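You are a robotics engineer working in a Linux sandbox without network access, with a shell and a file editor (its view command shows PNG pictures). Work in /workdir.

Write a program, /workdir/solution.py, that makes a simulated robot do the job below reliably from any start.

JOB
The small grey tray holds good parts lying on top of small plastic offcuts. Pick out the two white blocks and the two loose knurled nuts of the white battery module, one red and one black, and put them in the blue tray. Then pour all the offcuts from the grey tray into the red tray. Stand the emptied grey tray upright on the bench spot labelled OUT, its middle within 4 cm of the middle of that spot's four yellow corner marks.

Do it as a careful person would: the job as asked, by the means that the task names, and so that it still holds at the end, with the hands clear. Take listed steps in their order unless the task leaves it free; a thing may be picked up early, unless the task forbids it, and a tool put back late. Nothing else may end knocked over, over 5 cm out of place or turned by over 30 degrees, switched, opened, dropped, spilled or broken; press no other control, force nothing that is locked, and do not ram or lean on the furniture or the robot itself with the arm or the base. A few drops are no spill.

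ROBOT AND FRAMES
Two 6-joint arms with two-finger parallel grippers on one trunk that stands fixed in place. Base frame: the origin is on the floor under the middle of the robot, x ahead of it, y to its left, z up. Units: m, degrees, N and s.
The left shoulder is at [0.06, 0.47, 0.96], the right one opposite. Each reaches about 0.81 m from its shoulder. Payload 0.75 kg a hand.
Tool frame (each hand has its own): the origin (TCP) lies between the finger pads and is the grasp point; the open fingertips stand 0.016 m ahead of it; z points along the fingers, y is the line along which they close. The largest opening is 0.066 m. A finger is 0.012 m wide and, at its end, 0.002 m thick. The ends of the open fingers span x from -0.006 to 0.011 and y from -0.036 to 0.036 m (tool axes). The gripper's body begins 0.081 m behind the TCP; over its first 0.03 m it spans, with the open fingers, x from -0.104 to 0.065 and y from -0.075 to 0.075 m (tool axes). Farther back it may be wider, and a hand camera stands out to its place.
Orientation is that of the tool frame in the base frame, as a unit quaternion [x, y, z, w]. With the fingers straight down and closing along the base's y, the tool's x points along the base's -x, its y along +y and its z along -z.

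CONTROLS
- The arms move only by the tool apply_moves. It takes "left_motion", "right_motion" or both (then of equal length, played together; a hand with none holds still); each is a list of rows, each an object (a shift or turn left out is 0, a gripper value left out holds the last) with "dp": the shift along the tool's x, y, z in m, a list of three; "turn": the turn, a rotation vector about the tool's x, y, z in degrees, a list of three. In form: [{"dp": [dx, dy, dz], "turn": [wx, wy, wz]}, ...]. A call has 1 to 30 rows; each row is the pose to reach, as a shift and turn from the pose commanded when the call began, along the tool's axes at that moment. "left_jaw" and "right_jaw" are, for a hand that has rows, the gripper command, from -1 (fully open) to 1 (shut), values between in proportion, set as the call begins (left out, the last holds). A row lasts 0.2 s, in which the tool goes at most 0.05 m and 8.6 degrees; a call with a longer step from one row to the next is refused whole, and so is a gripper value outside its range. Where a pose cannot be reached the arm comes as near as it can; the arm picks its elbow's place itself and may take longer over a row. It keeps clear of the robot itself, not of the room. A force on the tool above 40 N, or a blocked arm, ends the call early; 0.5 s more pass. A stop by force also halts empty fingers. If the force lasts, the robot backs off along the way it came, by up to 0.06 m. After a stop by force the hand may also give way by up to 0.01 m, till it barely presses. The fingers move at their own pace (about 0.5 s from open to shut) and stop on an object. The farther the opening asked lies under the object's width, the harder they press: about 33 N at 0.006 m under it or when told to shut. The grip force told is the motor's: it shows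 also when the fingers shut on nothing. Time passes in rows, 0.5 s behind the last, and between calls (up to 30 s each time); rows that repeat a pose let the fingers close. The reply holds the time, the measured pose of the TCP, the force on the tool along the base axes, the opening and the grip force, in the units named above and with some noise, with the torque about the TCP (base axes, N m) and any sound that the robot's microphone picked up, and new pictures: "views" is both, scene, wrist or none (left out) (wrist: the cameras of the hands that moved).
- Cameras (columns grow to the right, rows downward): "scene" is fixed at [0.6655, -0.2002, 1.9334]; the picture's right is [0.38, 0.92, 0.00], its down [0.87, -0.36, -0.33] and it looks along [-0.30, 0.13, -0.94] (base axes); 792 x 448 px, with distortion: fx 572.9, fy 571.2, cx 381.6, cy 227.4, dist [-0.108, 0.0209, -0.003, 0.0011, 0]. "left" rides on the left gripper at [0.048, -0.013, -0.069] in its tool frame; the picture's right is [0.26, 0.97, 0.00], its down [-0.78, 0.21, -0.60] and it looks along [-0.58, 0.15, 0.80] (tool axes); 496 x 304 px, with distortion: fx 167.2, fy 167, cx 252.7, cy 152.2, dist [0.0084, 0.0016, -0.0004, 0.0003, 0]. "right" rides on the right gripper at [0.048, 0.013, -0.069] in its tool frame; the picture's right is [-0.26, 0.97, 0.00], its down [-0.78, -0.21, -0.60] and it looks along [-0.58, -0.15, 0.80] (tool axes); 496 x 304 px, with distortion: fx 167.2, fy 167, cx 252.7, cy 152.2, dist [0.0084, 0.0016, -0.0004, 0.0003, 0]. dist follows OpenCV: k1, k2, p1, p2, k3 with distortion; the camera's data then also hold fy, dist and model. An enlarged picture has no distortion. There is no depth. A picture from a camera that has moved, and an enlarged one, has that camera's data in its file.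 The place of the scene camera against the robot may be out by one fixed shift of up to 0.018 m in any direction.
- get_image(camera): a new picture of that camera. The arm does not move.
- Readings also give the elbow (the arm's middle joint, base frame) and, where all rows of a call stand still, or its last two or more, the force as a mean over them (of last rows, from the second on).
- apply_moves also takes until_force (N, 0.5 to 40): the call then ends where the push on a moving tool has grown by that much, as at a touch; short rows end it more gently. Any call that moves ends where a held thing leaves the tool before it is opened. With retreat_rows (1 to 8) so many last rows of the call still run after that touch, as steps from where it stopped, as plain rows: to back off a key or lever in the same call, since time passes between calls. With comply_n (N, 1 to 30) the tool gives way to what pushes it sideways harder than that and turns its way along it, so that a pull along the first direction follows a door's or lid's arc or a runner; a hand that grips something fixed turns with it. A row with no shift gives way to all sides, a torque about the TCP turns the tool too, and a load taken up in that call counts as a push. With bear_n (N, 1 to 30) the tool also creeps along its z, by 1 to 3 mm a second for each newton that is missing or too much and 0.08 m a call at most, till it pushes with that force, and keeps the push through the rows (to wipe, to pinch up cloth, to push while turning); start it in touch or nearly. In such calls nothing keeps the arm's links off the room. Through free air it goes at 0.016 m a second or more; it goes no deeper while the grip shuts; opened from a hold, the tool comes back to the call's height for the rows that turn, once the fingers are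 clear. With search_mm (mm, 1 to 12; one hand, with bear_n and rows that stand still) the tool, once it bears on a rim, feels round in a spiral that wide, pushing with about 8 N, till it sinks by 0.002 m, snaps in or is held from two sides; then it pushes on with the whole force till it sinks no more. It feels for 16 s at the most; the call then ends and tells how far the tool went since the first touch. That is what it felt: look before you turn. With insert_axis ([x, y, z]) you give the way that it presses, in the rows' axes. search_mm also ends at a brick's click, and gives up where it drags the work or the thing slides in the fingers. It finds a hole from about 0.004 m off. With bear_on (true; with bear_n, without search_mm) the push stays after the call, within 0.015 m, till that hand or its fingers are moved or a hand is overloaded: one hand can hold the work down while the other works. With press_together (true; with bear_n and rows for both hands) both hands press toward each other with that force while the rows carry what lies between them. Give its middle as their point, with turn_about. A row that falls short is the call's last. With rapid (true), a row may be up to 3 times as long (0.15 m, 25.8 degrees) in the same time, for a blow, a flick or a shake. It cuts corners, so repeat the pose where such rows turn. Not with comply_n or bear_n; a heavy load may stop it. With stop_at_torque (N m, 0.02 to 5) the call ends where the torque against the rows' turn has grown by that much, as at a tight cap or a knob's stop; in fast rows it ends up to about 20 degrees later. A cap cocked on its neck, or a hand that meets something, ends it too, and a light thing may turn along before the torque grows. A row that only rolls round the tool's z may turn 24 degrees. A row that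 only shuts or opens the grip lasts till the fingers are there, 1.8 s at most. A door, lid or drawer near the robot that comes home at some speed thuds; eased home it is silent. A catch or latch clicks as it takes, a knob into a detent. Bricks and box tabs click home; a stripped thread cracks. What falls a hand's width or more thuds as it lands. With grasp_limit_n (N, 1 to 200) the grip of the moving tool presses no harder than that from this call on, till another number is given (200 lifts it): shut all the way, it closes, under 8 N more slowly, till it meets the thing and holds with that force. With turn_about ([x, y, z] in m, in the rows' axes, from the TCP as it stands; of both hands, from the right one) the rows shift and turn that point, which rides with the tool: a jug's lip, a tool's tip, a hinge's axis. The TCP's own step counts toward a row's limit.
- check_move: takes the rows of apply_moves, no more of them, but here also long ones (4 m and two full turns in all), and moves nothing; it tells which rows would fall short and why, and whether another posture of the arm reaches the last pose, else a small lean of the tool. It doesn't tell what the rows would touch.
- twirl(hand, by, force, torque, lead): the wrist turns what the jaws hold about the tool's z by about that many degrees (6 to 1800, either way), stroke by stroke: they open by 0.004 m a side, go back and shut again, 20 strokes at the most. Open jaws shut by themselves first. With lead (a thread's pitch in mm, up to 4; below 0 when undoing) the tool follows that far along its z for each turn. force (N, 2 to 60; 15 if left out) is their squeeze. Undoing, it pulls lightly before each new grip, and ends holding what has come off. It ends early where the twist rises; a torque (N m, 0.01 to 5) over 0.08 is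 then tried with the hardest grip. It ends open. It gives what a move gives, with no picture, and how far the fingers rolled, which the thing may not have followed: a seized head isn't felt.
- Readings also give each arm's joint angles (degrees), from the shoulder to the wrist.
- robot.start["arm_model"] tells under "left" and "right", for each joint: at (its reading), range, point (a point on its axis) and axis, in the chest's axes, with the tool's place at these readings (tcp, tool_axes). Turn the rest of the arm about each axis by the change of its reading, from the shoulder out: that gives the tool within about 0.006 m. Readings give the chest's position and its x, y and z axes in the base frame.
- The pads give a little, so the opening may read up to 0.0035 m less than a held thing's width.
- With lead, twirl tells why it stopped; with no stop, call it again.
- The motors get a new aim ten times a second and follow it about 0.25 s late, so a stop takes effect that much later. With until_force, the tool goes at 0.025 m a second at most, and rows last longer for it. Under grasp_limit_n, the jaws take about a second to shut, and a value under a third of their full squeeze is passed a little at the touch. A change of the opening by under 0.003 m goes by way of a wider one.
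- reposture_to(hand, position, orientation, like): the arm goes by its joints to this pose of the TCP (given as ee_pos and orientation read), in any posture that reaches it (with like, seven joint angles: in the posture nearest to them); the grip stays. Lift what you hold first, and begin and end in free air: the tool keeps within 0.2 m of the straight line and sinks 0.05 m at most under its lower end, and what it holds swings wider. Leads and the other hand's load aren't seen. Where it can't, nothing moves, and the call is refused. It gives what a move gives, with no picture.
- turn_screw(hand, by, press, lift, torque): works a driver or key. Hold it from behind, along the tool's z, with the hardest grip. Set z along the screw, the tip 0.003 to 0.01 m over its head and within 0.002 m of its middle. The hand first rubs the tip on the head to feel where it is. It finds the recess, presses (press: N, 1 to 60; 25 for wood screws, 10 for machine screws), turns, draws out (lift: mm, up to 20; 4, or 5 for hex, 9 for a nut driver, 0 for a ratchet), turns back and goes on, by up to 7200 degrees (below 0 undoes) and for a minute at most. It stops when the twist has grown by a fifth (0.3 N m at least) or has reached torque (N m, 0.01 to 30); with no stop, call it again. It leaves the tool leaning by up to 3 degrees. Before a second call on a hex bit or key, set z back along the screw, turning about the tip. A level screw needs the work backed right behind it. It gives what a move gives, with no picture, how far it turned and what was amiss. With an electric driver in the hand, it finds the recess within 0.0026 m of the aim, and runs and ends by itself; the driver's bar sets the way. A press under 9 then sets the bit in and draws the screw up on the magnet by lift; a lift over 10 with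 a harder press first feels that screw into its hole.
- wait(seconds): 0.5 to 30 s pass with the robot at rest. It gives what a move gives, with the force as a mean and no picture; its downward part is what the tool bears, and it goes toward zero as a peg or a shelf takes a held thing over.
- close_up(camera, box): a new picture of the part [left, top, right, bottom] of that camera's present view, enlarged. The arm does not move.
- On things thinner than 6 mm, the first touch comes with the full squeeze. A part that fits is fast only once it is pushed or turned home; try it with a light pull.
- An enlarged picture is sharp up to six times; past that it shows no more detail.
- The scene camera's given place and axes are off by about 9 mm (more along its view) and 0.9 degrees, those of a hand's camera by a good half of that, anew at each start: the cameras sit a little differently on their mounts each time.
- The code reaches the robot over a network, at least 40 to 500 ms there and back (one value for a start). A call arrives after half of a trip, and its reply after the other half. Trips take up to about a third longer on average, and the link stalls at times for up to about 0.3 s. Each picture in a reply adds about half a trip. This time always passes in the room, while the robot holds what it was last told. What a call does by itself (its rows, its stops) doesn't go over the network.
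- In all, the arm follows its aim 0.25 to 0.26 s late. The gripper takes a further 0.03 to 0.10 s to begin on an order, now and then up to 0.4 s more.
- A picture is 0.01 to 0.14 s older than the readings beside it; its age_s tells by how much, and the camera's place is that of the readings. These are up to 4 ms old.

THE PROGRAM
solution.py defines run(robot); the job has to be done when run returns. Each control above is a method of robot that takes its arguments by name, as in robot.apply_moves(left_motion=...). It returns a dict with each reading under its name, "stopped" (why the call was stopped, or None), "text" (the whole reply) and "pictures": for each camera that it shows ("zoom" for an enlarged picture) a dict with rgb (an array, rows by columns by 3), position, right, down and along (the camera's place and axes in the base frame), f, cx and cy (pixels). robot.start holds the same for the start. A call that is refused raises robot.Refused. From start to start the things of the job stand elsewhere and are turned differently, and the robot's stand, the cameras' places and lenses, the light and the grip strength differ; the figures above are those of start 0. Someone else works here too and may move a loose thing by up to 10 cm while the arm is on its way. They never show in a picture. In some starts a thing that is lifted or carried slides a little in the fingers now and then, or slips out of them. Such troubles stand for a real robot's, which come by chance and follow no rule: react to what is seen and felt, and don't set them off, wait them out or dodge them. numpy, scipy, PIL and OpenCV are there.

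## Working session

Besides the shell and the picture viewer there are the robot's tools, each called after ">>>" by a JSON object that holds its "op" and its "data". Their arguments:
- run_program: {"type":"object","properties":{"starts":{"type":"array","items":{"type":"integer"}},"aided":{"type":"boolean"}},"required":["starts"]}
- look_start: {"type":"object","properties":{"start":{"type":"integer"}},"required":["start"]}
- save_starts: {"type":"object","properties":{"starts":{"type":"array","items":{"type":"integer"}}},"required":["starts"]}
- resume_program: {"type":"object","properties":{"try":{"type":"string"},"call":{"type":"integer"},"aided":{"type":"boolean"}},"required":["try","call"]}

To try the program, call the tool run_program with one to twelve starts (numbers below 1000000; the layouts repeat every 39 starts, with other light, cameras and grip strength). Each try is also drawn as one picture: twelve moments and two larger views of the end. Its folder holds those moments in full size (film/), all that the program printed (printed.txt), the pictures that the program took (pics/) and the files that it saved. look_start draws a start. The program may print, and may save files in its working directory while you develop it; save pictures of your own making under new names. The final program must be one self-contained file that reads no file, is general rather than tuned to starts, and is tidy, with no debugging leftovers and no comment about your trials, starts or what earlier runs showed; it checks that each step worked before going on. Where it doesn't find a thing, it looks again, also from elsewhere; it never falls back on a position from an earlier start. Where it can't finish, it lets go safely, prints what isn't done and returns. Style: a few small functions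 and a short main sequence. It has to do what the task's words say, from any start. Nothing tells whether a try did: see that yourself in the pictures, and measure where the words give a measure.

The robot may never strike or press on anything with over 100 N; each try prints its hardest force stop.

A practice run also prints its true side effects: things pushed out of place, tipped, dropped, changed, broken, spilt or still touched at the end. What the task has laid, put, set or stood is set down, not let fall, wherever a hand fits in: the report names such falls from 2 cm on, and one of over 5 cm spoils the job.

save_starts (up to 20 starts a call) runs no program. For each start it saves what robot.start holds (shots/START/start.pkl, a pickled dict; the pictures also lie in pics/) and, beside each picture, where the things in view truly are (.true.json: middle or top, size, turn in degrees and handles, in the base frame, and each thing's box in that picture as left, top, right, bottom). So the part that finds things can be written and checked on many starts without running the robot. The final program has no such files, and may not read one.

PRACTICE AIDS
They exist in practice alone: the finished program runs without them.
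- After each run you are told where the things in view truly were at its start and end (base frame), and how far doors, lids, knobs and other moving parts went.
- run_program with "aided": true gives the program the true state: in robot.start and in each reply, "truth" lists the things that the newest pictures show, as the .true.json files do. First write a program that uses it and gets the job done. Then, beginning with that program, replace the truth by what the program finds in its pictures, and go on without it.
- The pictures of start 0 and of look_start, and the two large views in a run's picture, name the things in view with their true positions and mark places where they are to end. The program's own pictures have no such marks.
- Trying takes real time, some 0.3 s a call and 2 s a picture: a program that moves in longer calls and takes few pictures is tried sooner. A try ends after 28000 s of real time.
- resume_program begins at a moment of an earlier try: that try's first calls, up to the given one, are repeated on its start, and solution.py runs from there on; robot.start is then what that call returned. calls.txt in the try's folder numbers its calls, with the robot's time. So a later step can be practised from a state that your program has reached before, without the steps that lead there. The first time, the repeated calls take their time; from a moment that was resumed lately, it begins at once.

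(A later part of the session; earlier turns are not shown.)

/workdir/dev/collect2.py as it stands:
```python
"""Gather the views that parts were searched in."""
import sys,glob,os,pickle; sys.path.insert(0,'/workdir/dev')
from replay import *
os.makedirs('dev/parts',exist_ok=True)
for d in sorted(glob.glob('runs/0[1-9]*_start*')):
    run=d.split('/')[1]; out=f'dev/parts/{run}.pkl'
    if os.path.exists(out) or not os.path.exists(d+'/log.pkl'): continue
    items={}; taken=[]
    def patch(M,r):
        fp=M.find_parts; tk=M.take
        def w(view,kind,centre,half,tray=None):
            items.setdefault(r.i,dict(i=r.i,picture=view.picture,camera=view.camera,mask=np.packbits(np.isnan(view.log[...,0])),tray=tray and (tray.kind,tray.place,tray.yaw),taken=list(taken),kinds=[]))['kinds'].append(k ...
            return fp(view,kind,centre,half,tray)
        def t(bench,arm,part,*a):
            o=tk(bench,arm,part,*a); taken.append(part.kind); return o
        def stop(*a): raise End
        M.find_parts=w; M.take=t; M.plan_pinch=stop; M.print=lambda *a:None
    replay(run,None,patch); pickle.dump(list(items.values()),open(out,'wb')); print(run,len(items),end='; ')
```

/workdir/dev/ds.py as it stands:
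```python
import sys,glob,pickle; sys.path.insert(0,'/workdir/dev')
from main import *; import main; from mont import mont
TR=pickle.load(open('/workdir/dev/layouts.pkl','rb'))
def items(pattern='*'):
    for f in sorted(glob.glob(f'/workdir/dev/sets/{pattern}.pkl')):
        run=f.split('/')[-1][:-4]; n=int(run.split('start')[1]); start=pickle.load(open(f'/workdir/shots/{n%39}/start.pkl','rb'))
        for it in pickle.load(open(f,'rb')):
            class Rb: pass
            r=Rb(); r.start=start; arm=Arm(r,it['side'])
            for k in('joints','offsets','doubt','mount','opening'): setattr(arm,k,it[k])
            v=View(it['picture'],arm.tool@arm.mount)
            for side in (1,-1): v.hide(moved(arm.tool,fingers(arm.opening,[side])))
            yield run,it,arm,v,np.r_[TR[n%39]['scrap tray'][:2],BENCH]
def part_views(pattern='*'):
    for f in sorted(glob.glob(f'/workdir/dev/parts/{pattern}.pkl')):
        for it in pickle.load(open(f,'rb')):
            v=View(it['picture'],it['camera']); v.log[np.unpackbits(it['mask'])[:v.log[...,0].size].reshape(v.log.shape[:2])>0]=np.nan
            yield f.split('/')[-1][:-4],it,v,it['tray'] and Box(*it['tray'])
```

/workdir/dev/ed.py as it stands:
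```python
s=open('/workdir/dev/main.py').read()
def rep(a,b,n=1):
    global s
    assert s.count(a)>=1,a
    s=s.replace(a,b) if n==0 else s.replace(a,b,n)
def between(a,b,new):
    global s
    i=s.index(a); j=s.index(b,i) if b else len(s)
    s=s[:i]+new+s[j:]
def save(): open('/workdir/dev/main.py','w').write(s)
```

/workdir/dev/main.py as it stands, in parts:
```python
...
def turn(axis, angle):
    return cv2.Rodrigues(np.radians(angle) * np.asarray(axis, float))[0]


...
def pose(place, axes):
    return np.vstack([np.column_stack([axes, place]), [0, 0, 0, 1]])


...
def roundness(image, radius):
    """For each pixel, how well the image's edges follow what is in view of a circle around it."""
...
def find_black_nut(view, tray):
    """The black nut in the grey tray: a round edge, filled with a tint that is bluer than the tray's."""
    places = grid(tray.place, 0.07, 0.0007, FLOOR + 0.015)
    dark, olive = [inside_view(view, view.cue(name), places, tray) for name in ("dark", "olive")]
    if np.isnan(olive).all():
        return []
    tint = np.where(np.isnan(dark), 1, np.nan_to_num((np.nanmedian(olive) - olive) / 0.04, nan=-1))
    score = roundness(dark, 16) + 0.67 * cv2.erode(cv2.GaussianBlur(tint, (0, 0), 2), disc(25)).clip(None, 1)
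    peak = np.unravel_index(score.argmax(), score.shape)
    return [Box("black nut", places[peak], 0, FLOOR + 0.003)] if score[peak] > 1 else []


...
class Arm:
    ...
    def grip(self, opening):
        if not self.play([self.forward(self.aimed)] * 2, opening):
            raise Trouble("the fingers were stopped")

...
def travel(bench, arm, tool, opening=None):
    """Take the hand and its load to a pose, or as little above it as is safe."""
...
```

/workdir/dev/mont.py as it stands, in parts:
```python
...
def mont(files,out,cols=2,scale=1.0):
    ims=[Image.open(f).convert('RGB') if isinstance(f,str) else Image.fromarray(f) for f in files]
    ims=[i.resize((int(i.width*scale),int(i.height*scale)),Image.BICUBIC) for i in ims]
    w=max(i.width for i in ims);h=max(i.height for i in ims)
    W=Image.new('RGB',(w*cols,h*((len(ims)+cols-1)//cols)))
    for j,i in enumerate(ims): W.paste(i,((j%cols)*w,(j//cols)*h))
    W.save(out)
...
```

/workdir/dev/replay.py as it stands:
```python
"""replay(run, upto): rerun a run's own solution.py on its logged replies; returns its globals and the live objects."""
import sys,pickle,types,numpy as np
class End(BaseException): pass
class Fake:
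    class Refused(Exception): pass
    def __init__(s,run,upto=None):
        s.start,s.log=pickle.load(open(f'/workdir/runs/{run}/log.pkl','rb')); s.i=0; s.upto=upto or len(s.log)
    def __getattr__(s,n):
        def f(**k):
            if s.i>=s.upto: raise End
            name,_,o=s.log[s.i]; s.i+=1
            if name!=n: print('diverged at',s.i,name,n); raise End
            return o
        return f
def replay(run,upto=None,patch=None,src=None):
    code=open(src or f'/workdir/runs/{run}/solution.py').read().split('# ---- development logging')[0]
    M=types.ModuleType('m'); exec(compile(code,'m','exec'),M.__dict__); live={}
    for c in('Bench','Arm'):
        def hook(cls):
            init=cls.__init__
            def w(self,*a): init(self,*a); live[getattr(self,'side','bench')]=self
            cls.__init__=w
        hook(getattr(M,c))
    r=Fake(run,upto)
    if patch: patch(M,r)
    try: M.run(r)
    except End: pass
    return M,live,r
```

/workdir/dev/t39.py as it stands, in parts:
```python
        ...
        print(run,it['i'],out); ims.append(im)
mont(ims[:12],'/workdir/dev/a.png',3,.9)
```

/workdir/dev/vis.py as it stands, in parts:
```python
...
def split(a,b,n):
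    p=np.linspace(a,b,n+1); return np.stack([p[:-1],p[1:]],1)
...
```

>>> {"op": "run_program", "data": {"starts": [0,3], "aided": true}}

```text
start 0: the program ran to its end; ended at 91 s after 51 calls; force stops 0; side effects: none; picture: runs/017_start0/film.png
truly, at the start (base frame, m): spacer block middle [0.47, 0.116, 0.9], turned 90.0 degrees; busbar tray top [0.444, -0.067, 0.884], turned 48.0 degrees; spacer block middle [0.47, 0.185, 0.898], turned 89.0 degrees; knurled terminal nut middle [0.486, 0.148, 0.894], turned 89.0 degrees; knurled terminal nut middle [0.454, 0.149, 0.894], turned 92.0 degrees; scrap tray middle [0.47, 0.15, 0.9], turned 90.0 degrees; reject tray middle [0.446, 0.347, 0.9], turned -175.0 degrees; plastic offcut middle [0.485, 0.125, 0.887], turned 90.0 degrees; plastic offcut middle [0.485, 0.17, 0.887], turned 110.0 degrees; plastic offcut middle [0.455, 0.125, 0.887], turned 130.0 degrees; plastic offcut middle [0.455, 0.17, 0.887], turned 150.0 degrees; outfeed spot top [0.69, 0.18, 0.88], turned 90.0 degrees; busbar tray middle [0.444, -0.067, 0.89], turned 48.0 degrees
truly, at the end (base frame, m): spacer block middle [0.463, 0.133, 0.898], turned 113.0 degrees; busbar tray top [0.444, -0.067, 0.884], turned 48.0 degrees; spacer block middle [0.466, 0.176, 0.899], turned 93.0 degrees; knurled terminal nut middle [0.486, 0.145, 0.891], turned 84.0 degrees; knurled terminal nut middle [0.443, 0.157, 0.891], turned 62.0 degrees; scrap tray middle [0.466, 0.156, 0.9], turned 90.0 degrees; reject tray middle [0.446, 0.347, 0.9], turned -175.0 degrees; plastic offcut middle [0.487, 0.122, 0.887], turned 92.0 degrees; plastic offcut middle [0.488, 0.17, 0.887], turned 110.0 degrees; plastic offcut middle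 [0.447, 0.126, 0.887], turned 137.0 degrees; plastic offcut middle [0.453, 0.172, 0.887], turned 137.0 degrees; outfeed spot top [0.69, 0.18, 0.88], turned 90.0 degrees; busbar tray middle [0.444, -0.067, 0.89], turned 48.0 degrees; battery module middle [0.706, -0.038, 0.913], turned -101.0 degrees; knurled terminal nut middle [0.654, 0.45, 0.946], turned -87.0 degrees; test button middle [0.826, 0.357, 0.93], slid to -0.0 (shut 0.0, open 0.003)
truly, parts that move: test button slides from 0 (shut) to 3 (open) mm: -0 at the start, -0 to -0 on the way, -0 at the end; probe switch turns from 0 (shut) to 90 (open) degrees: 0 at the start, 0 to 0 on the way, 0 at the end
grey[462.3 150.9]95 [('block', array([  3.3, -34.5])), ('block', array([-4.5, 32.6])), ('red nut', array([16.2, -0.9]))]
draw block
grey[462.2 150.4]94 [('block', array([-15.1, -24.8])), ('block', array([-3.1, 33.3])), ('red nut', array([16.4, -0.7])), ('black nut', array([-23.1,   4.9]))]
draw red nut
grey[462.1 157.4]95 [('block', array([-14. , -31.7])), ('block', array([ 1.5, 33. ])), ('red nut', array([21.6, -4.3]))]
draw block
grey[462.5 157.7]95 [('block', array([ -7.2, -17.8])), ('block', array([ 2.1, 34. ])), ('red nut', array([21.8, -4.1]))]
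draw block
grey[459.7 155.8]95 [('block', array([-2.1, 18.8])), ('block', array([  1., -22.])), ('red nut', array([23.7, -7.8]))]
calls 51 clock 89.9

start 3: the program ran to its end; ended at 65 s after 48 calls; force stops 0; side effects: none; picture: runs/017_start3/film.png
truly, at the start (base frame, m): spacer block middle [0.42, -0.134, 0.9], turned 90.0 degrees; busbar tray top [0.413, -0.44, 0.884], turned 91.0 degrees; spacer block middle [0.42, -0.065, 0.898], turned 89.0 degrees; knurled terminal nut middle [0.436, -0.102, 0.894], turned 89.0 degrees; knurled terminal nut middle [0.404, -0.101, 0.894], turned 92.0 degrees; scrap tray middle [0.42, -0.1, 0.9], turned 90.0 degrees; reject tray middle [0.421, 0.259, 0.9], turned -88.0 degrees; plastic offcut middle [0.435, -0.125, 0.887], turned 90.0 degrees; plastic offcut middle [0.435, -0.08, 0.887], turned 110.0 degrees; plastic offcut middle [0.405, -0.125, 0.887], turned 130.0 degrees; plastic offcut middle [0.405, -0.08, 0.887], turned 150.0 degrees; outfeed spot top [0.64, -0.07, 0.88], turned 90.0 degrees; busbar tray middle [0.413, -0.44, 0.89], turned 91.0 degrees; knurled terminal nut middle [0.596, 0.34, 0.946], turned -87.0 degrees; battery module middle [0.6, 0.27, 0.913], turned -87.0 degrees
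truly, at the end (base frame, m): spacer block middle [0.427, -0.123, 0.894], turned 92.0 degrees; busbar tray top [0.413, -0.44, 0.884], turned 91.0 degrees; spacer block middle [0.433, -0.056, 0.898], turned 94.0 degrees; knurled terminal nut middle [0.449, -0.09, 0.895], turned -53.0 degrees; knurled terminal nut middle [0.407, -0.086, 0.891], turned 100.0 degrees; scrap tray middle [0.428, -0.087, 0.9], turned 91.0 degrees; reject tray middle [0.421, 0.259, 0.9], turned -88.0 degrees; plastic offcut middle [0.449, -0.115, 0.887], turned 91.0 degrees; plastic offcut middle [0.451, -0.066, 0.887], turned 121.0 degrees; plastic offcut middle [0.403, -0.11, 0.887], turned 102.0 degrees; plastic offcut middle [0.416, -0.07, 0.887], turned 157.0 degrees; outfeed spot top [0.64, -0.07, 0.88], turned 90.0 degrees; battery module middle [0.657, -0.275, 0.913], turned 130.0 degrees; knurled terminal nut middle [0.604, 0.2, 0.946], turned -87.0 degrees; busbar tray middle [0.413, -0.44, 0.89], turned 91.0 degrees; test button middle [0.776, 0.107, 0.93], slid to -0.0 (shut 0.0, open 0.003)
truly, parts that move: test button slides from 0 (shut) to 3 (open) mm: -0 at the start, -0 to -0 on the way, -0 at the end
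grey[ 421.8 -101.3]92 [('block', array([  0.9, -34.8])), ('block', array([-2.7, 31.8])), ('red nut', array([16.1, -2. ])), ('black nut', array([-16.1,  -3.5]))]
draw block
grey[ 421.5 -100. ]92 [('block', array([ 14.8, -18.7])), ('block', array([-4.1, 32. ])), ('red nut', array([22.7, 10.5])), ('black nut', array([-16.1,  -0.7]))]
draw red nut
grey[ 426.2 -103.3]92 [('block', array([ -3.6, -36.8])), ('block', array([-9.8, 32.3])), ('red nut', array([14.2,  6.1])), ('black nut', array([-22.4,  -2.1]))]
draw black nut
grey[427.7 -87.1]93 [('block', array([ -1.8, -34.9])), ('block', array([-8.2, 31.6])), ('red nut', array([15.5,  4.9])), ('black nut', array([-21.7,  -0.7]))]
draw block
grey[429.  -87.1]93 [('block', array([ 2.6, 29.5])), ('block', array([ -1.9, -34.6])), ('red nut', array([21.9, -2. ]))]
calls 48 clock 64.3
```

```bash
cd /workdir; grep -n "find_parts red" runs/017_start0/log.txt runs/017_start3/log.txt | cut -c1-70; grep "move" runs/017_start3/log.txt | sed -n 5,16p | cut -c1-130; cat > dev/t40.py <<'E'
from ds import *
import inspect
np.set_printoptions(precision=2,suppress=True,linewidth=200)
DBG=[]; exec(inspect.getsource(main.find_black_nut).replace('    peak =','    DBG.append((places,score,dark,tint,olive))\n    peak ='))
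ims=[]
for run,it,v,tray in part_views(sys.argv[1]):
    if not(tray and tray.kind=='grey') or (sys.argv[2:] and str(it['i']) not in sys.argv[2].split(',')): continue
    f=find_black_nut(v,tray); pl,s,d,t,o=DBG.pop(); pk=np.unravel_index(s.argmax(),s.shape); print(run,it['i'],'%.2f ring %.2f'%(s.max(),roundness(d,16)[pk]),(pl[pk]-tray.place)[:2]*1e3,'med %.3f'%np.nanmedian(o))
    g=lambda a,k,b:np.dstack([np.nan_to_num((a[35:-35]-np.nanmedian(a))*k+b).clip(0,255).astype('u1')]*3)
    ims+=[g(-d,150,150),g(o,1200,150)]
mont(ims,'/workdir/dev/a.png',6,1.2)
E
sed -i 's/^    code=open(src or f\(.*\)\.read().split.*$/    code=open(src or f\1.read(); code=code.split("# ---- development logging")[0]+("\\ndef _truth"+code.split("def _truth")[1].replace("def _run","def run").replace("_bx(g)","0") if "def _truth" in code else "")/' dev/replay.py; grep -n "code=open" dev/replay.py; python dev/collect2.py; python dev/t40.py '017_*'
```

```text
runs/017_start0/log.txt:16:#15 26s find_parts red nut[478.5 150. ]-45 
runs/017_start0/log.txt:28:#24 42s find_parts red nut[478.6 149.7]0 
runs/017_start0/log.txt:41:#33 58s find_parts red nut[483.7 153.1]0 
runs/017_start0/log.txt:53:#42 74s find_parts red nut[484.3 153.6]0 
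runs/017_start0/log.txt:65:#51 90s find_parts red nut[483.4 148. ]-72 
runs/017_start3/log.txt:14:#12 15s find_parts red nut[ 437.8 -103.3]-4
runs/017_start3/log.txt:27:#21 26s find_parts red nut[444.2 -89.5]0 
runs/017_start3/log.txt:40:#30 39s find_parts red nut[440.4 -97.2]-45 
runs/017_start3/log.txt:53:#39 52s find_parts red nut[443.2 -82.2]-45 
runs/017_start3/log.txt:66:#48 64s find_parts red nut[450.9 -89.1]-45 
#14 19s move [ 427.  -131.8  925. ] h43 t0 err [ 0.4 -0.8  1.7] [ 0.1 -0.3  0.1] F[2 3 9] w0.0 
#15 20s move [ 427.  -131.8  918. ] h43 t0 err [ 1.6 -0.1  8.5] [-0.2 -0.8 -0.5] F[ 7  7 19] w0.0 
#16 22s move [ 440.5 -117.3  918. ] h43 t0 err [1.6 0.2 8.7] [-0.1 -0.7  0.4] F[-13 -14  10] w0.0 
#18 24s move [ 441.7 -115.9  960.1] h42 t1 err [-1.2  0.1 -9.6] [-0.1  1.1 -0.1] F[ 0  0 -7] w10.9 
#19 26s move [ 424.3 -101.2  980. ] h2 t0 err [0.5 0.8 0.8] [-0.1 -0.2 -0.1] F[ 8  7 -3] w65.8 
#22 30s move [444.6 -89.2 950. ] h45 t0 err [ 0.3  0.4 -5.1] [-0.   0.5 -0.1] F[-18 -18  -4] w0.0 
#23 31s move [444.6 -89.2 917. ] h45 t0 err [-0.1 -0.2  4.8] [ 0.1 -0.4  0.1] F[20 19  2] w0.0 
#24 32s move [444.6 -89.2 910. ] h45 t0 err [ 1.6  0.6 10.7] [-0.2 -1.1  0. ] F[ 5  5 19] w0.0 
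#25 34s move [ 431.  -103.7  910. ] h45 t0 err [ 1.7 -1.  -0.7] [-0.  -0.2  0.1] F[17 17  3] w0.0 
#27 36s move [ 432.2 -104.6  960. ] h45 t0 err [-0.3 -0.4 -6.2] [-0.   0.6 -0. ] F[ 0  0 -8] w10.9 
#28 39s move [424.  -99.9 980. ] h2 t0 err [-1.4  0.7 -0.5] [ 0.  -0.2 -0.1] F[ 2  2 -7] w65.8 
#31 42s move [ 408.  -100.9  950. ] h47 t0 err [ 0.   0.5 -2.5] [-0.1  0.   0.1] F[17 17  1] w0.0 
16:    code=open(src or f'/workdir/runs/{run}/solution.py').read(); code=code.split("# ---- development logging")[0]+("\ndef _truth"+code.split("def _truth")[1].replace("def _run","def run").replace("_bx(g)","0") if "def _truth" in code else "")
017_start0 5; 017_start3 5; 017_start0 15 0.96 ring 0.83 [-16.1  -3.5] med 0.019
017_start0 24 1.02 ring 0.83 [-23.1   4.9] med 0.025
017_start0 33 0.85 ring 0.61 [-23.8   0. ] med 0.024
017_start0 42 0.67 ring 0.00 [-70. -70.] med 0.018
017_start0 51 0.92 ring 0.63 [-23.1  -1.4] med 0.021
017_start3 12 1.25 ring 0.72 [-16.1  -3.5] med 0.021
017_start3 21 1.13 ring 0.55 [-16.1  -0.7] med 0.023
017_start3 30 1.18 ring 0.51 [-22.4  -2.1] med 0.026
017_start3 39 1.20 ring 0.66 [-21.7  -0.7] med 0.021
017_start3 48 0.97 ring 0.49 [-21.7  -0.7] med 0.023
```

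View /workdir/dev/a.png

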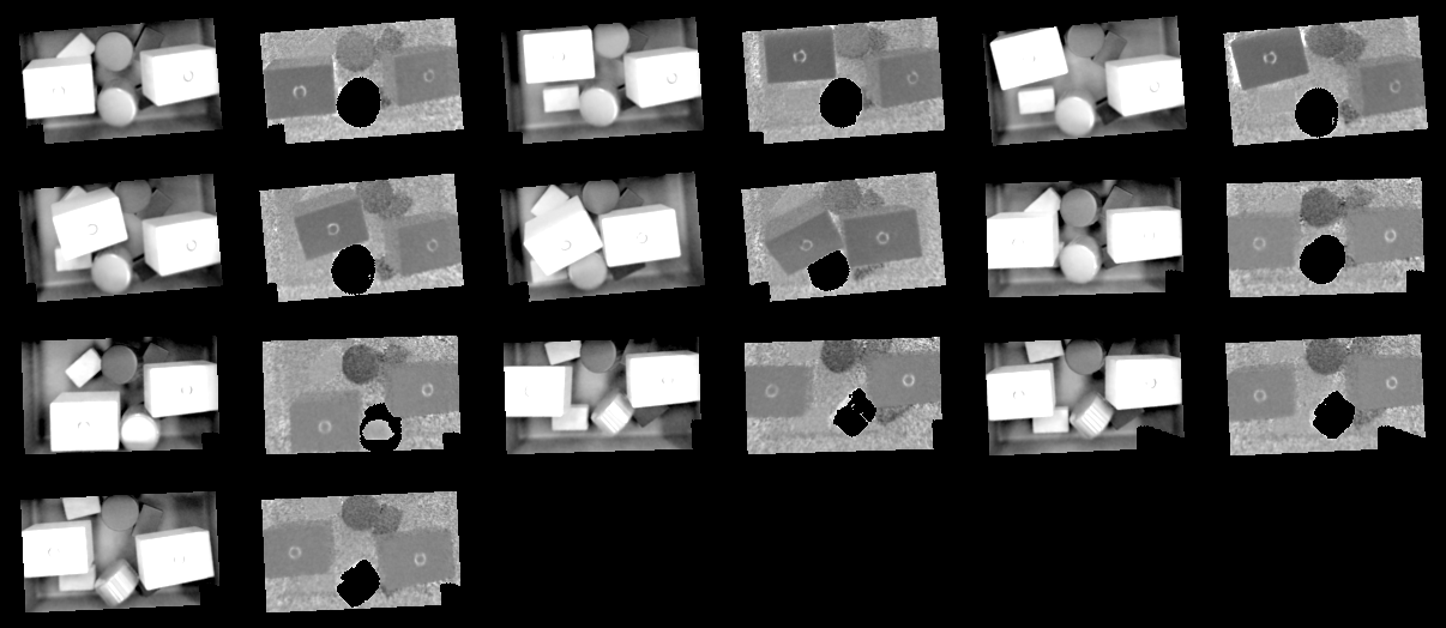

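```bash
cd /workdir/dev; cat > e5.py <<'E'
from ed import *
rep('''    if np.isnan(olive).all():
        return []
    tint =''','''    if np.isnan(olive).all():
        return []
    olive[dark < np.nanpercentile(dark, 65) - 0.65] = np.nan
    tint =''')
save()
E
python e5.py; cd ..; python dev/t38.py | cut -c1-600; python dev/t40.py '017_*' | cut -c1-40 | tr '\n' '|'; cat > dev/x2.py <<'E'

_take0 = take
_rng = [None]
_slips = Counter()
def take(bench, arm, part, plan):
    _take0(bench, arm, part, plan)
    if _rng[0] is None: _rng[0] = np.random.default_rng(int(bench.robot.start['pictures']['scene']['rgb'].sum()) + SEED)
    g = _rng[0]
    if _slips[part.kind] < (2 if part.kind == 'black nut' else 1) and g.random() < (0.85 if part.kind == 'black nut' else 0.5):
        _slips[part.kind] += 1
        way = g.uniform(0.15, 0.75) * (bench.trays['blue'].place - part.place) * (1, 1, 0) if g.random() < 0.25 else 0
        t = arm.tool
        t = pose(t[:3, 3] + way + np.r_[g.normal(0, 0.005, 2), g.uniform(0, 0.015)], turn(t[:3, 1], g.uniform(-15, 15)) @ t[:3, :3])
        try: travel(bench, arm, t)
        except Trouble: pass
        print('drop', part.kind, 'carry' if np.any(way) else 'lift')
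        arm.grip(0.04); arm.grip(0)
E
(cat dev/main.py dev/tail.py; echo "SEED=1"; cat dev/x2.py) > solution.py
```

```text
pos [(np.float32(0.67), '012_start2', 86, array([-70., -70.])), (np.float32(0.67), '012_start2', 91, array([-70., -70.])), (np.float32(0.67), '012_start2', 96, array([-70., -70.])), (np.float32(0.67), '012_start2', 101, array([-70., -70.])), (np.float32(0.67), '015_start50', 88, array([-70., -70.]))] 1.3446856 
lost [1.15 1.05 1.33 1.03 1.25 1.11 1.06 1.38 0.92 1.38 1.17 1.08] 
neg [(np.float32(0.69502366), '016_start53', 106), (np.float32(0.73822004), '011_start3', 59), (np.float32(0.7570925), '017_start0', 33), (np.float32(0.76137733), '014_start38', 93), (np.float32(0.8299758), '016_start53', 141), (np.float32(0.9047679), '016_start52', 53)]
017_start0 15 1.24 ring 0.83 [-16.1  -3.|017_start0 24 1.16 ring 0.83 [-23.1   4.|017_start0 33 1.04 ring 0.57 [-23.1   0.|017_start0 42 0.78 ring 0.27 [-25.9   8.|017_start0 51 1.15 ring 0.63 [-23.1  -1.|017_start3 12 1.40 ring 0.73 [-16.1  -2.|017_start3 21 1.22 ring 0.55 [-16.1   0.|017_start3 30 1.24 ring 0.57 [-23.1  -2.|017_start3 39 1.33 ring 0.66 [-21.7  -0.|017_start3 48 1.14 ring 0.49 [-21.7  -0.|
```

>>> {"op": "run_program", "data": {"starts": [55,56,57,58,59,60], "aided": true}}

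```text
start 55: the program ran to its end; ended at 178 s after 135 calls; force stops 0; side effects: spacer tipped; busbar tray was pushed out of place; picture: runs/018_start55/film.png
truly, at the start (base frame, m): spacer block middle [0.47, 0.116, 0.9], turned 90.0 degrees; busbar tray top [0.4, -0.163, 0.884], turned 80.0 degrees; spacer block middle [0.47, 0.185, 0.898], turned 89.0 degrees; knurled terminal nut middle [0.486, 0.148, 0.894], turned 89.0 degrees; knurled terminal nut middle [0.454, 0.149, 0.894], turned 92.0 degrees; scrap tray middle [0.47, 0.15, 0.9], turned 90.0 degrees; reject tray middle [0.458, 0.382, 0.9], turned -97.0 degrees; plastic offcut middle [0.485, 0.125, 0.887], turned 90.0 degrees; plastic offcut middle [0.485, 0.17, 0.887], turned 110.0 degrees; plastic offcut middle [0.455, 0.17, 0.887], turned 150.0 degrees; outfeed spot top [0.69, 0.18, 0.88], turned 90.0 degrees; busbar tray middle [0.4, -0.163, 0.89], turned 80.0 degrees
truly, at the end (base frame, m): spacer block middle [0.434, -0.223, 0.894], turned 135.0 degrees; busbar tray top [0.392, -0.269, 0.884], turned 87.0 degrees; spacer block middle [0.357, -0.22, 0.904], turned 93.0 degrees; knurled terminal nut middle [0.402, -0.081, 0.894], turned 112.0 degrees; knurled terminal nut middle [0.37, -0.092, 0.894], turned 116.0 degrees; scrap tray middle [0.385, -0.088, 0.9], turned 116.0 degrees; reject tray middle [0.458, 0.382, 0.9], turned -97.0 degrees; plastic offcut middle [0.412, -0.108, 0.887], turned 112.0 degrees; plastic offcut middle [0.39, -0.062, 0.887], turned 135.0 degrees; plastic offcut middle [0.382, -0.116, 0.887], turned 156.0 degrees; plastic offcut middle [0.363, -0.073, 0.887], turned 176.0 degrees; outfeed spot top [0.69, 0.18, 0.88], turned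 90.0 degrees
truly, parts that move: test button slides from 0 (shut) to 3 (open) mm: -0 at the start, -0 to -0 on the way, -0 at the end; probe switch turns from 0 (shut) to 90 (open) degrees: 0 at the start, 0 to 0 on the way, 0 at the end; emergency stop button slides from 0 (shut) to 8 (open) mm: 0 at the start, 0 to 0 on the way, 0 at the end
drop block lift
Setback: the block has slipped out
Setback: the grey tray is not where it was seen
Setback: the grey tray is not where it was seen
Setback: the grey tray is not where it was seen
Setback: there is no way for the hand to its goal
Setback: there is no way for the hand to its goal
Setback: there is no way for the hand to its goal
Setback: there is no way for the hand to its goal
Setback: there is no way for the hand to its goal
Setback: there is no way for the hand to its goal
Setback: there is no way for the hand to its goal
Setback: there is no way for the hand to its goal
Setback: there is no way for the hand to its goal
Setback: there is no way for the hand to its goal
Setback: there is no way for the hand to its goal
Setback: there is no way for the hand to its goal
Not done: not all good parts are seen in the blue tray
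Not done: nothing is poured, as a good part may still be in the grey tray
calls 135 clock 178.0

start 56: the program ran to its end; ended at 257 s after 170 calls; force stops 0; side effects: spacer tipped; module/black nut tipped; module/black nut was dropped, not set down; knurled terminal nut was let fall 6 cm into its place; picture: runs/018_start56/film.png
truly, at the start (base frame, m): spacer block middle [0.42, -0.234, 0.9], turned 90.0 degrees; busbar tray top [0.497, -0.424, 0.884], turned -85.0 degrees; spacer block middle [0.42, -0.165, 0.898], turned 89.0 degrees; knurled terminal nut middle [0.436, -0.202, 0.894], turned 89.0 degrees; knurled terminal nut middle [0.404, -0.201, 0.894], turned 92.0 degrees; scrap tray middle [0.42, -0.2, 0.9], turned 90.0 degrees; reject tray middle [0.386, 0.12, 0.9], turned 55.0 degrees; plastic offcut middle [0.435, -0.225, 0.887], turned 90.0 degrees; plastic offcut middle [0.435, -0.18, 0.887], turned 110.0 degrees; plastic offcut middle [0.405, -0.225, 0.887], turned 130.0 degrees; plastic offcut middle [0.405, -0.18, 0.887], turned 150.0 degrees; outfeed spot top [0.64, -0.17, 0.88], turned 90.0 degrees; busbar tray middle [0.497, -0.424, 0.89], turned -85.0 degrees; marker pen middle [0.549, 0.65, 0.889], turned 92.0 degrees; knurled terminal nut middle [0.596, 0.24, 0.946], turned -87.0 degrees
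truly, at the end (base frame, m): spacer block middle [0.527, -0.354, 0.894], turned -155.0 degrees; busbar tray top [0.497, -0.424, 0.884], turned -86.0 degrees; spacer block middle [0.511, -0.4, 0.893], turned 9.0 degrees; knurled terminal nut middle [0.485, -0.354, 0.891], turned -149.0 degrees; knurled terminal nut middle [0.47, -0.372, 0.891], turned -122.0 degrees; scrap tray middle [0.646, -0.171, 0.9], turned 93.0 degrees; reject tray middle [0.386, 0.12, 0.9], turned 55.0 degrees; plastic offcut middle [0.378, 0.124, 0.887], turned 179.0 degrees; plastic offcut middle [0.402, 0.083, 0.887], turned -18.0 degrees; plastic offcut middle [0.369, 0.092, 0.893], turned 83.0 degrees; plastic offcut middle [0.372, 0.09, 0.887], turned 54.0 degrees; outfeed spot top [0.64, -0.17, 0.88], turned 90.0 degrees; marker pen middle [0.549, 0.65, 0.889], turned 92.0 degrees; busbar tray middle [0.497, -0.424, 0.89], turned -86.0 degrees; sponge middle [0.6, -0.675, 0.896]
truly, parts that move: test button slides from 0 (shut) to 3 (open) mm: -0 at the start, -0 to -0 on the way, -0 at the end; test range dial turns from 0 (shut) to 90 (open) degrees: 0 at the start, 0 to 0 on the way, 0 at the end; probe switch turns from 0 (shut) to 90 (open) degrees: 0 at the start, 0 to 0 on the way, 0 at the end; emergency stop button slides from 0 (shut) to 8 (open) mm: 0 at the start, 0 to 0 on the way, 0 at the end
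drop block lift
Setback: the block has slipped out
drop red nut lift
Setback: the red nut has slipped out
drop black nut lift
Setback: the black nut has slipped out
drop black nut carry
Setback: the black nut has slipped out
Setback: there is no way for the hand to its goal
calls 170 clock 257.0

start 57: the program ran to its end; ended at 253 s after 153 calls; force stops 0; side effects: module/black nut tipped; module/black nut was dropped, not set down; knurled terminal nut was let fall 5 cm into its place; picture: runs/018_start57/film.png
truly, at the start (base frame, m): spacer block middle [0.37, 0.066, 0.9], turned 90.0 degrees; busbar tray top [0.353, -0.094, 0.884], turned -82.0 degrees; spacer block middle [0.37, 0.135, 0.898], turned 89.0 degrees; knurled terminal nut middle [0.386, 0.098, 0.894], turned 89.0 degrees; knurled terminal nut middle [0.354, 0.099, 0.894], turned 92.0 degrees; scrap tray middle [0.37, 0.1, 0.9], turned 90.0 degrees; reject tray middle [0.339, 0.453, 0.9], turned -121.0 degrees; plastic offcut middle [0.385, 0.075, 0.887], turned 90.0 degrees; plastic offcut middle [0.385, 0.12, 0.887], turned 110.0 degrees; plastic offcut middle [0.355, 0.075, 0.887], turned 130.0 degrees; plastic offcut middle [0.355, 0.12, 0.887], turned 150.0 degrees; outfeed spot top [0.59, 0.13, 0.88], turned 90.0 degrees; knurled terminal nut middle [0.554, 0.4, 0.946], turned -87.0 degrees; sponge middle [0.55, -0.375, 0.896]; battery module middle [0.55, 0.47, 0.913], turned -87.0 degrees; knurled terminal nut middle [0.546, 0.54, 0.946], turned -87.0 degrees
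truly, at the end (base frame, m): spacer block middle [0.369, -0.048, 0.894], turned 120.0 degrees; busbar tray top [0.353, -0.094, 0.884], turned -82.0 degrees; spacer block middle [0.334, -0.083, 0.893], turned 118.0 degrees; knurled terminal nut middle [0.311, -0.05, 0.891], turned 20.0 degrees; knurled terminal nut middle [0.376, -0.005, 0.896], turned 8.0 degrees; scrap tray middle [0.583, 0.127, 0.9], turned 91.0 degrees; reject tray middle [0.339, 0.453, 0.9], turned -121.0 degrees; plastic offcut middle [0.333, 0.417, 0.887], turned -77.0 degrees; plastic offcut middle [0.296, 0.413, 0.887], turned 117.0 degrees; plastic offcut middle [0.316, 0.377, 0.887], turned 18.0 degrees; plastic offcut middle [0.344, 0.324, 0.895], turned 158.0 degrees; outfeed spot top [0.59, 0.13, 0.88], turned 90.0 degrees; knurled terminal nut middle [0.546, 0.54, 0.946], turned -87.0 degrees; battery module middle [0.55, 0.47, 0.913], turned -87.0 degrees; knurled terminal nut middle [0.554, 0.4, 0.946], turned -87.0 degrees
truly, parts that move: test button slides from 0 (shut) to 3 (open) mm: -0 at the start, -0 to -0 on the way, -0 at the end; probe switch turns from 0 (shut) to 90 (open) degrees: 0 at the start, 0 to 0 on the way, 0 at the end; emergency stop button slides from 0 (shut) to 8 (open) mm: 0 at the start, 0 to 0 on the way, 0 at the end; test range dial turns from 0 (shut) to 90 (open) degrees: 0 at the start, 0 to 0 on the way, 0 at the end
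drop block lift
Setback: the block has slipped out
drop red nut lift
Setback: the red nut has slipped out
drop black nut carry
Setback: the black nut has slipped out
calls 153 clock 253.3

start 58: the program ran to its end; ended at 299 s after 196 calls; force stops 0; side effects: spacer tipped; picture: runs/018_start58/film.png
truly, at the start (base frame, m): spacer block middle [0.37, 0.066, 0.9], turned 90.0 degrees; busbar tray top [0.33, -0.178, 0.884], turned -120.0 degrees; spacer block middle [0.37, 0.135, 0.898], turned 89.0 degrees; knurled terminal nut middle [0.386, 0.098, 0.894], turned 89.0 degrees; knurled terminal nut middle [0.354, 0.099, 0.894], turned 92.0 degrees; scrap tray middle [0.37, 0.1, 0.9], turned 90.0 degrees; reject tray middle [0.337, 0.48, 0.9], turned 66.0 degrees; plastic offcut middle [0.385, 0.075, 0.887], turned 90.0 degrees; plastic offcut middle [0.385, 0.12, 0.887], turned 110.0 degrees; plastic offcut middle [0.355, 0.075, 0.887], turned 130.0 degrees; plastic offcut middle [0.355, 0.12, 0.887], turned 150.0 degrees; outfeed spot top [0.59, 0.13, 0.88], turned 90.0 degrees; sponge middle [0.55, -0.375, 0.896]; knurled terminal nut middle [0.554, 0.4, 0.946], turned -87.0 degrees; busbar tray middle [0.33, -0.178, 0.89], turned -120.0 degrees
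truly, at the end (base frame, m): spacer block middle [0.337, -0.096, 0.897], turned 27.0 degrees; busbar tray top [0.33, -0.179, 0.884], turned -120.0 degrees; spacer block middle [0.387, -0.138, 0.893], turned 118.0 degrees; knurled terminal nut middle [0.313, -0.141, 0.896], turned 18.0 degrees; knurled terminal nut middle [0.29, -0.186, 0.891], turned 29.0 degrees; scrap tray middle [0.597, 0.133, 0.9], turned 91.0 degrees; reject tray middle [0.337, 0.48, 0.9], turned 66.0 degrees; plastic offcut middle [0.285, 0.395, 0.887], turned 54.0 degrees; plastic offcut middle [0.317, 0.432, 0.891], turned -54.0 degrees; plastic offcut middle [0.314, 0.356, 0.887], turned 92.0 degrees; plastic offcut middle [0.344, 0.373, 0.887], turned -49.0 degrees; outfeed spot top [0.59, 0.13, 0.88], turned 90.0 degrees; knurled terminal nut middle [0.546, 0.54, 0.946], turned -87.0 degrees; battery module middle [0.55, 0.47, 0.913], turned -87.0 degrees; knurled terminal nut middle [0.554, 0.4, 0.946], turned -87.0 degrees
truly, parts that move: test button slides from 0 (shut) to 3 (open) mm: -0 at the start, -0 to -0 on the way, -0 at the end; probe switch turns from 0 (shut) to 90 (open) degrees: 0 at the start, 0 to 0 on the way, 0 at the end; emergency stop button slides from 0 (shut) to 8 (open) mm: 0 at the start, 0 to 0 on the way, 0 at the end; tester power switch turns from 0 (shut) to 90 (open) degrees: 90 at the start, 90 to 90 on the way, 90 at the end; right clamp arm turns from 0 (shut) to 85 (open) degrees: 0 at the start, 0 to 0 on the way, 0 at the end; test range dial turns from 0 (shut) to 90 (open) degrees: 0 at the start, 0 to 0 on the way, 0 at the end
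drop block carry
Setback: the block has slipped out
drop red nut lift
Setback: the red nut has slipped out
Setback: the black nut is not where it was seen
drop black nut lift
Setback: the black nut has slipped out
Setback: a part lay too close to the walls to be grasped
calls 196 clock 299.4

start 59: the program ran to its end; ended at 355 s after 287 calls; force stops 0; side effects: spacer tipped; module/black nut tipped; module/black nut was dropped, not set down; knurled terminal nut was let fall 5 cm into its place; picture: runs/018_start59/film.png
truly, at the start (base frame, m): spacer block middle [0.37, 0.116, 0.9], turned 90.0 degrees; busbar tray top [0.372, -0.137, 0.884], turned 99.0 degrees; spacer block middle [0.37, 0.185, 0.898], turned 89.0 degrees; knurled terminal nut middle [0.386, 0.148, 0.894], turned 89.0 degrees; knurled terminal nut middle [0.354, 0.149, 0.894], turned 92.0 degrees; scrap tray middle [0.37, 0.15, 0.9], turned 90.0 degrees; reject tray middle [0.389, 0.47, 0.9], turned -94.0 degrees; plastic offcut middle [0.385, 0.125, 0.887], turned 90.0 degrees; plastic offcut middle [0.385, 0.17, 0.887], turned 110.0 degrees; plastic offcut middle [0.355, 0.125, 0.887], turned 130.0 degrees; plastic offcut middle [0.355, 0.17, 0.887], turned 150.0 degrees; outfeed spot top [0.59, 0.18, 0.88], turned 90.0 degrees; knurled terminal nut middle [0.554, 0.45, 0.946], turned -87.0 degrees; sponge middle [0.55, -0.325, 0.896]; busbar tray middle [0.372, -0.137, 0.89], turned 99.0 degrees; battery module middle [0.55, 0.52, 0.913], turned -87.0 degrees
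truly, at the end (base frame, m): spacer block middle [0.394, -0.085, 0.894], turned 122.0 degrees; busbar tray top [0.372, -0.137, 0.884], turned 99.0 degrees; spacer block middle [0.373, -0.139, 0.893], turned 118.0 degrees; knurled terminal nut middle [0.331, -0.094, 0.891], turned 13.0 degrees; knurled terminal nut middle [0.375, 0.136, 0.895], turned -23.0 degrees; scrap tray middle [0.37, 0.151, 0.9], turned 90.0 degrees; reject tray middle [0.389, 0.47, 0.9], turned -94.0 degrees; plastic offcut middle [0.39, 0.125, 0.887], turned 71.0 degrees; plastic offcut middle [0.396, 0.171, 0.887], turned 82.0 degrees; plastic offcut middle [0.354, 0.117, 0.887], turned 140.0 degrees; plastic offcut middle [0.352, 0.165, 0.887], turned 161.0 degrees; outfeed spot top [0.59, 0.18, 0.88], turned 90.0 degrees; busbar tray middle [0.372, -0.137, 0.89], turned 99.0 degrees; battery module middle [0.571, -0.139, 0.913], turned 63.0 degrees; sponge middle [0.55, -0.325, 0.896]
truly, parts that move: test button slides from 0 (shut) to 3 (open) mm: -0 at the start, -0 to -0 on the way, -0 at the end; probe switch turns from 0 (shut) to 90 (open) degrees: 0 at the start, 0 to 0 on the way, 0 at the end; emergency stop button slides from 0 (shut) to 8 (open) mm: 0 at the start, 0 to 0 on the way, 0 at the end
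drop block lift
Setback: the block has slipped out
Setback: the block has slipped out
drop red nut lift
Setback: the red nut has slipped out
drop black nut lift
Setback: the black nut has slipped out
Setback: no black nut is found where the fingers can take it
Setback: no black nut is found where the fingers can take it
Setback: no black nut is found where the fingers can take it
Setback: no black nut is found where the fingers can take it
Setback: no black nut is found where the fingers can take it
Setback: no black nut is found where the fingers can take it
Setback: no black nut is found where the fingers can take it
Setback: no black nut is found where the fingers can take it
Setback: the fingers have not closed on the black nut
Setback: no black nut is found where the fingers can take it
Setback: no black nut is found where the fingers can take it
Not done: not all good parts are seen in the blue tray
Not done: nothing is poured, as a good part may still be in the grey tray
calls 287 clock 355.0

start 60: the program ran to its end; ended at 400 s after 286 calls; force stops 0; side effects: spacer tipped; module/black nut tipped; module/black nut was dropped, not set down; knurled terminal nut was let fall 6 cm into its place; picture: runs/018_start60/film.png
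truly, at the start (base frame, m): spacer block middle [0.47, 0.116, 0.9], turned 90.0 degrees; busbar tray top [0.43, -0.185, 0.884], turned 133.0 degrees; spacer block middle [0.47, 0.185, 0.898], turned 89.0 degrees; knurled terminal nut middle [0.486, 0.148, 0.894], turned 89.0 degrees; knurled terminal nut middle [0.454, 0.149, 0.894], turned 92.0 degrees; scrap tray middle [0.47, 0.15, 0.9], turned 90.0 degrees; reject tray middle [0.437, 0.415, 0.9], turned 63.0 degrees; plastic offcut middle [0.485, 0.125, 0.887], turned 90.0 degrees; plastic offcut middle [0.485, 0.17, 0.887], turned 110.0 degrees; plastic offcut middle [0.455, 0.17, 0.887], turned 150.0 degrees; outfeed spot top [0.69, 0.18, 0.88], turned 90.0 degrees; busbar tray middle [0.43, -0.185, 0.89], turned 133.0 degrees
truly, at the end (base frame, m): spacer block middle [0.437, -0.138, 0.897], turned 125.0 degrees; busbar tray top [0.429, -0.185, 0.884], turned 133.0 degrees; spacer block middle [0.399, -0.17, 0.893], turned 119.0 degrees; knurled terminal nut middle [0.364, -0.135, 0.891], turned 91.0 degrees; knurled terminal nut middle [0.484, 0.113, 0.895], turned -83.0 degrees; scrap tray middle [0.47, 0.154, 0.9], turned 89.0 degrees; reject tray middle [0.437, 0.415, 0.9], turned 63.0 degrees; plastic offcut middle [0.496, 0.129, 0.887], turned 98.0 degrees; plastic offcut middle [0.482, 0.174, 0.887], turned 112.0 degrees; plastic offcut middle [0.448, 0.13, 0.887], turned 120.0 degrees; plastic offcut middle [0.462, 0.17, 0.887], turned 157.0 degrees; outfeed spot top [0.69, 0.18, 0.88], turned 90.0 degrees; busbar tray middle [0.429, -0.185, 0.89], turned 133.0 degrees; battery module middle [0.698, -0.009, 0.913], turned 24.0 degrees; knurled terminal nut middle [0.654, 0.45, 0.946],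 turned -87.0 degrees
truly, parts that move: test button slides from 0 (shut) to 3 (open) mm: -0 at the start, -0 to -0 on the way, -0 at the end; probe switch turns from 0 (shut) to 90 (open) degrees: 0 at the start, 0 to 0 on the way, 0 at the end
drop block lift
Setback: the block has slipped out
drop red nut carry
Setback: the red nut has slipped out
drop black nut lift
Setback: the black nut has slipped out
Setback: no black nut is found where the fingers can take it
Setback: no black nut is found where the fingers can take it
Setback: the black nut is not where it was seen
Setback: no black nut is found where the fingers can take it
Setback: no black nut is found where the fingers can take it
Setback: the black nut is not where it was seen
Setback: no black nut is found where the fingers can take it
Setback: the black nut is not where it was seen
Setback: the black nut is not where it was seen
Setback: no black nut is found where the fingers can take it
Setback: no black nut is found where the fingers can take it
Setback: the black nut is not where it was seen
Not done: not all good parts are seen in the blue tray
Not done: nothing is poured, as a good part may still be in the grey tray
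calls 286 clock 399.6
```

```bash
cd /workdir; sed -n '/^#2[6-9]/,/^#7[5-9]/p' runs/018_start55/log.txt | cut -c1-150 | grep -v "play TROUBLE"
```

```text
#26 grip TROUBLE the block has slipped out
#27 36s grip 11.0 -> 11.0 [466.4 125.2 966.4] h-90 t1 
#28 37s move [466.4 125.2 971.4] h-90 t1 err [ 0.3  0.  -0.4] [0.3 0.2 0. ] F[-20  18  -8] w11.0 
#28 37s let_go  
#29 41s move [ 363.9  -41.3 1064.6] h-107 t30 err [-0.5  2.5  0.4] [ 0.5  0.2 -0.3] F[ 0 -1 -6] w65.3 
#30 41s fit_tray blue[ 394.1 -162.5]79 off [ 0.7 -0.3  0.1 -1.8  0.5  3.3] 
#31 41s fit_tray blue[ 394.2 -162.9]79 off [ 0.7 -0.4  0.1 -1.8  0.4  3.3] 
#32 44s move [468.1 147.4 980. ] h-116 t0 err [-0.6  0.4  1.7] [ 0.1 -0.   0.2] F[-20  15  -7] w65.3 
#33 44s fit_tray grey[467.2 149.3]89 off [ 0.6 -0.3  0.1 -1.6  0.4  3. ] 
#34 44s fit_tray grey[466.4 149.4]89 off [ 0.6 -0.2  0.1 -1.4  0.4  2.7] 
#34 44s find_parts block[471.7 112.6]-90 block[466.1 182. ]-90 
#34 44s find_parts red nut[484.1 146.5]-90 
#34 44s plan_grasp [471.7 111.4 912.9] h-90 t10 o31 
#35 47s move [471.7 111.4 951.2] h-90 t10 err [2.9 0.6 0.2] [0.1 0.2 0.2] F[ 3 -4  6] w31.5 
#36 47s fit_tray grey[468.3 149.8]89 off [ 0.5 -0.2  0.2 -1.4  0.4  2.7] 
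#36 47s find_parts block[473.7 112.6]-90 
#37 48s move [473.7 111.4 919.9] h-90 t10 err [ 1.2 -1.1  2.5] [-0.2 -0.3 -0.1] F[ 3 -2  6] w31.5 
#38 49s move [473.7 111.4 912.9] h-90 t10 err [-0.1  0.1 -0.2] [-0.2 -0.2 -0.2] F[ 4 -3  5] w31.5 
#39 51s grip 0.0 -> 25.1 [472.6 111.5 912.3] h-90 t10 
#40 52s move [472.6 111.5 961.3] h-90 t10 err [ 1.4  1.  -5.1] [-0.1  0.7 -0.4] F[ 0  0 -9] w25.1 
#40 52s plan_drop [ 437.2 -114.4  915.8] h-57 t40 
#41 55s move [ 437.2 -114.4  945.8] h-57 t40 err [-2.2  0.   1.2] [ 0.3 -0.1 -0.2] F[-14  24  -2] w25.1 
#42 55s fit_tray blue[ 397.3 -162.3]80 off [ 0.3 -0.3  0.3 -1.4  0.3  2.6] 
#43 56s move [ 439.6 -113.3  922.8] h-56 t40 err [-0.6  0.4 -3.5] [-0.   0.4 -0.2] F[ 2 -4  6] w25.1 
#44 57s move [ 439.6 -113.3  915.8] h-56 t40 err [ 0.5  0.1 -1.5] [-0.1 -0.1  0.5] F[ 0 -1  5] w25.1 
#45 59s grip 36.1 -> 36.1 [ 439.8 -113.1  913.9] h-57 t40 
#46 60s move [ 439.8 -113.1  945.6] h-57 t40 err [ 0.   1.3 -3.6] [-0.1  0.2  0.1] F[ 0 -1 -8] w36.1 
#46 60s let_go  
#47 62s move [ 317.   -61.8 1061.9] h-25 t30 err [-0.2 -1.7  1.1] [0.  0.1 0.1] F[ 12 -24   7] w66.0 
#48 62s fit_tray blue[ 395.2 -163.8]79 off [ 0.3 -0.4  0.3 -1.2  0.3  2.7] 
#49 62s fit_tray blue[ 396.2 -164. ]79 off [ 0.2 -0.4  0.3 -1.1  0.3  2.8] 
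#49 62s find_parts block[ 441.4 -127.3]-53 
#50 66s move [470.8 149.7 980. ] h-1 t0 err [ 0.3 -1.9  1.2] [ 0.2 -0.1 -0. ] F[-20  16  -8] w66.0 
#51 66s fit_tray grey[466.6 149. ]89 off [ 0.3 -0.4  0.3 -1.2  0.3  3. ] 
#52 66s fit_tray grey[466.  148.6]89 off [ 0.4 -0.3  0.3 -1.4  0.4  3.2] 
#52 66s find_parts block[465.3 181. ]-90 
#52 66s find_parts red nut[484.3 146.2]0 
#52 66s find_parts black nut[447.8 147.9]0 
#52 66s plan_grasp [465.3 177.7 912.5] h-90 t0 o34 
#53 71s move [465.3 177.7 950. ] h-90 t0 err [ 0.9  0.5 -0.1] [0.2 0.1 0.1] F[ 20 -15   1] w34.0 
#54 71s fit_tray grey[465.7 148.4]89 off [ 0.3 -0.4  0.2 -1.1  0.5  3. ] 
#54 71s find_parts block[465.2 181.4]-90 
#55 72s move [465.2 178.1 919.5] h-90 t0 err [0.5 0.8 1.6] [-0.  -0.  -0.1] F[ 2 -2  6] w34.0 
#56 73s move [465.2 178.1 912.5] h-90 t0 err [0.2 0.6 0.7] [-0.1 -0.  -0.1] F[ 3 -2  6] w34.0 
#57 74s grip 0.0 -> 25.1 [466.2 178.2 912.5] h-90 t0 
#58 76s move [466.2 178.2 961.5] h-90 t0 err [-0.8 -0.4  0.9] [ 0.  -0.2 -0. ] F[ 1  0 -9] w25.5 
#58 76s plan_drop [ 391.2 -134.6  917.6] h-61 t40 
#59 79s move [ 391.2 -134.6  949.6] h-61 t40 err [2.  0.9 3.8] [-0.1 -0.1  0.1] F[-12  26  -2] w25.1 
#60 79s fit_tray None off [ 0.3 -0.4  0.2 -1.1  0.5  3. ] 
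#61 82s move [ 316.2  -62.9 1061.8] h-26 t30 err [-0.7  1.8 -4. ] [-0.5  0.1  0. ] F[ 10 -24   6] w25.1 
#62 82s fit_tray blue[ 384.7 -270.6]86 off [ 0.3 -0.4  0.2 -1.3  0.4  2.7] 
#64 87s move [ 341.2  -99.2 1053.4] h-102 t40 err [-0.9 -3.6  4.6] [-0.8 -0.5 -0.2] F[-10  18  -6] w25.1 
#65 87s fit_tray blue[ 384.  -268.8]85 off [ 0.3 -0.3  0.2 -1.3  0.5  2.7] 
#65 87s plan_drop [ 348.  -213.   917.3] h-67 t50 
#66 91s move [ 348.  -213.   947.3] h-67 t50 err [ 0.4  3.4 -2.3] [ 0.   0.6 -0.3] F[-13  31  -3] w25.1 
#67 91s fit_tray blue[ 387.7 -271.8]86 off [ 0.1 -0.5  0.3 -1.4  0.4  2.5] 
#68 92s move [ 351.2 -216.2  924.3] h-67 t50 err [-1.2 -2.   1.8] [ 0.2 -0.2  0.1] F[-12  28   1] w25.1 
#69 93s move [ 351.2 -216.2  917.3] h-67 t50 err [-0.6 -2.1  8.5] [ 0.2 -0.9  0.2] F[ 12 -31   4] w25.1 
#70 95s grip 36.1 -> 36.1 [ 350.5 -218.3  926. ] h-67 t51 
#71 96s move [ 350.5 -218.3  944.4] h-67 t51 err [  0.3   1.4 -10.1] [-0.1  1.  -0. ] F[-3  8  1] w36.1 
#71 96s let_go  
#72 100s move [ 301.7 -142.8 1040.1] h-25 t40 err [ 2.1  0.2 -8.9] [-0.8  0.3  0.1] F[ 10 -30   4] w66.0 
#73 100s fit_tray blue[ 384.4 -271.2]86 off [ 0.1 -0.5  0.4 -1.4  0.4  2.5] 
#74 100s fit_tray blue[ 384.9 -271.6]86 off [ 0.1 -0.6  0.4 -1.5  0.4  2.5] 
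#74 100s find_parts block[ 424.4 -224.7]-45 block[ 362.4 -233.5]21 
#75 104s move [468.2 148.3 980. ] h-1 t0 err [-0.9 -4.   2.5] [-0.1 -0.4 -0.1] F[-20  16  -7] w66.0 
```

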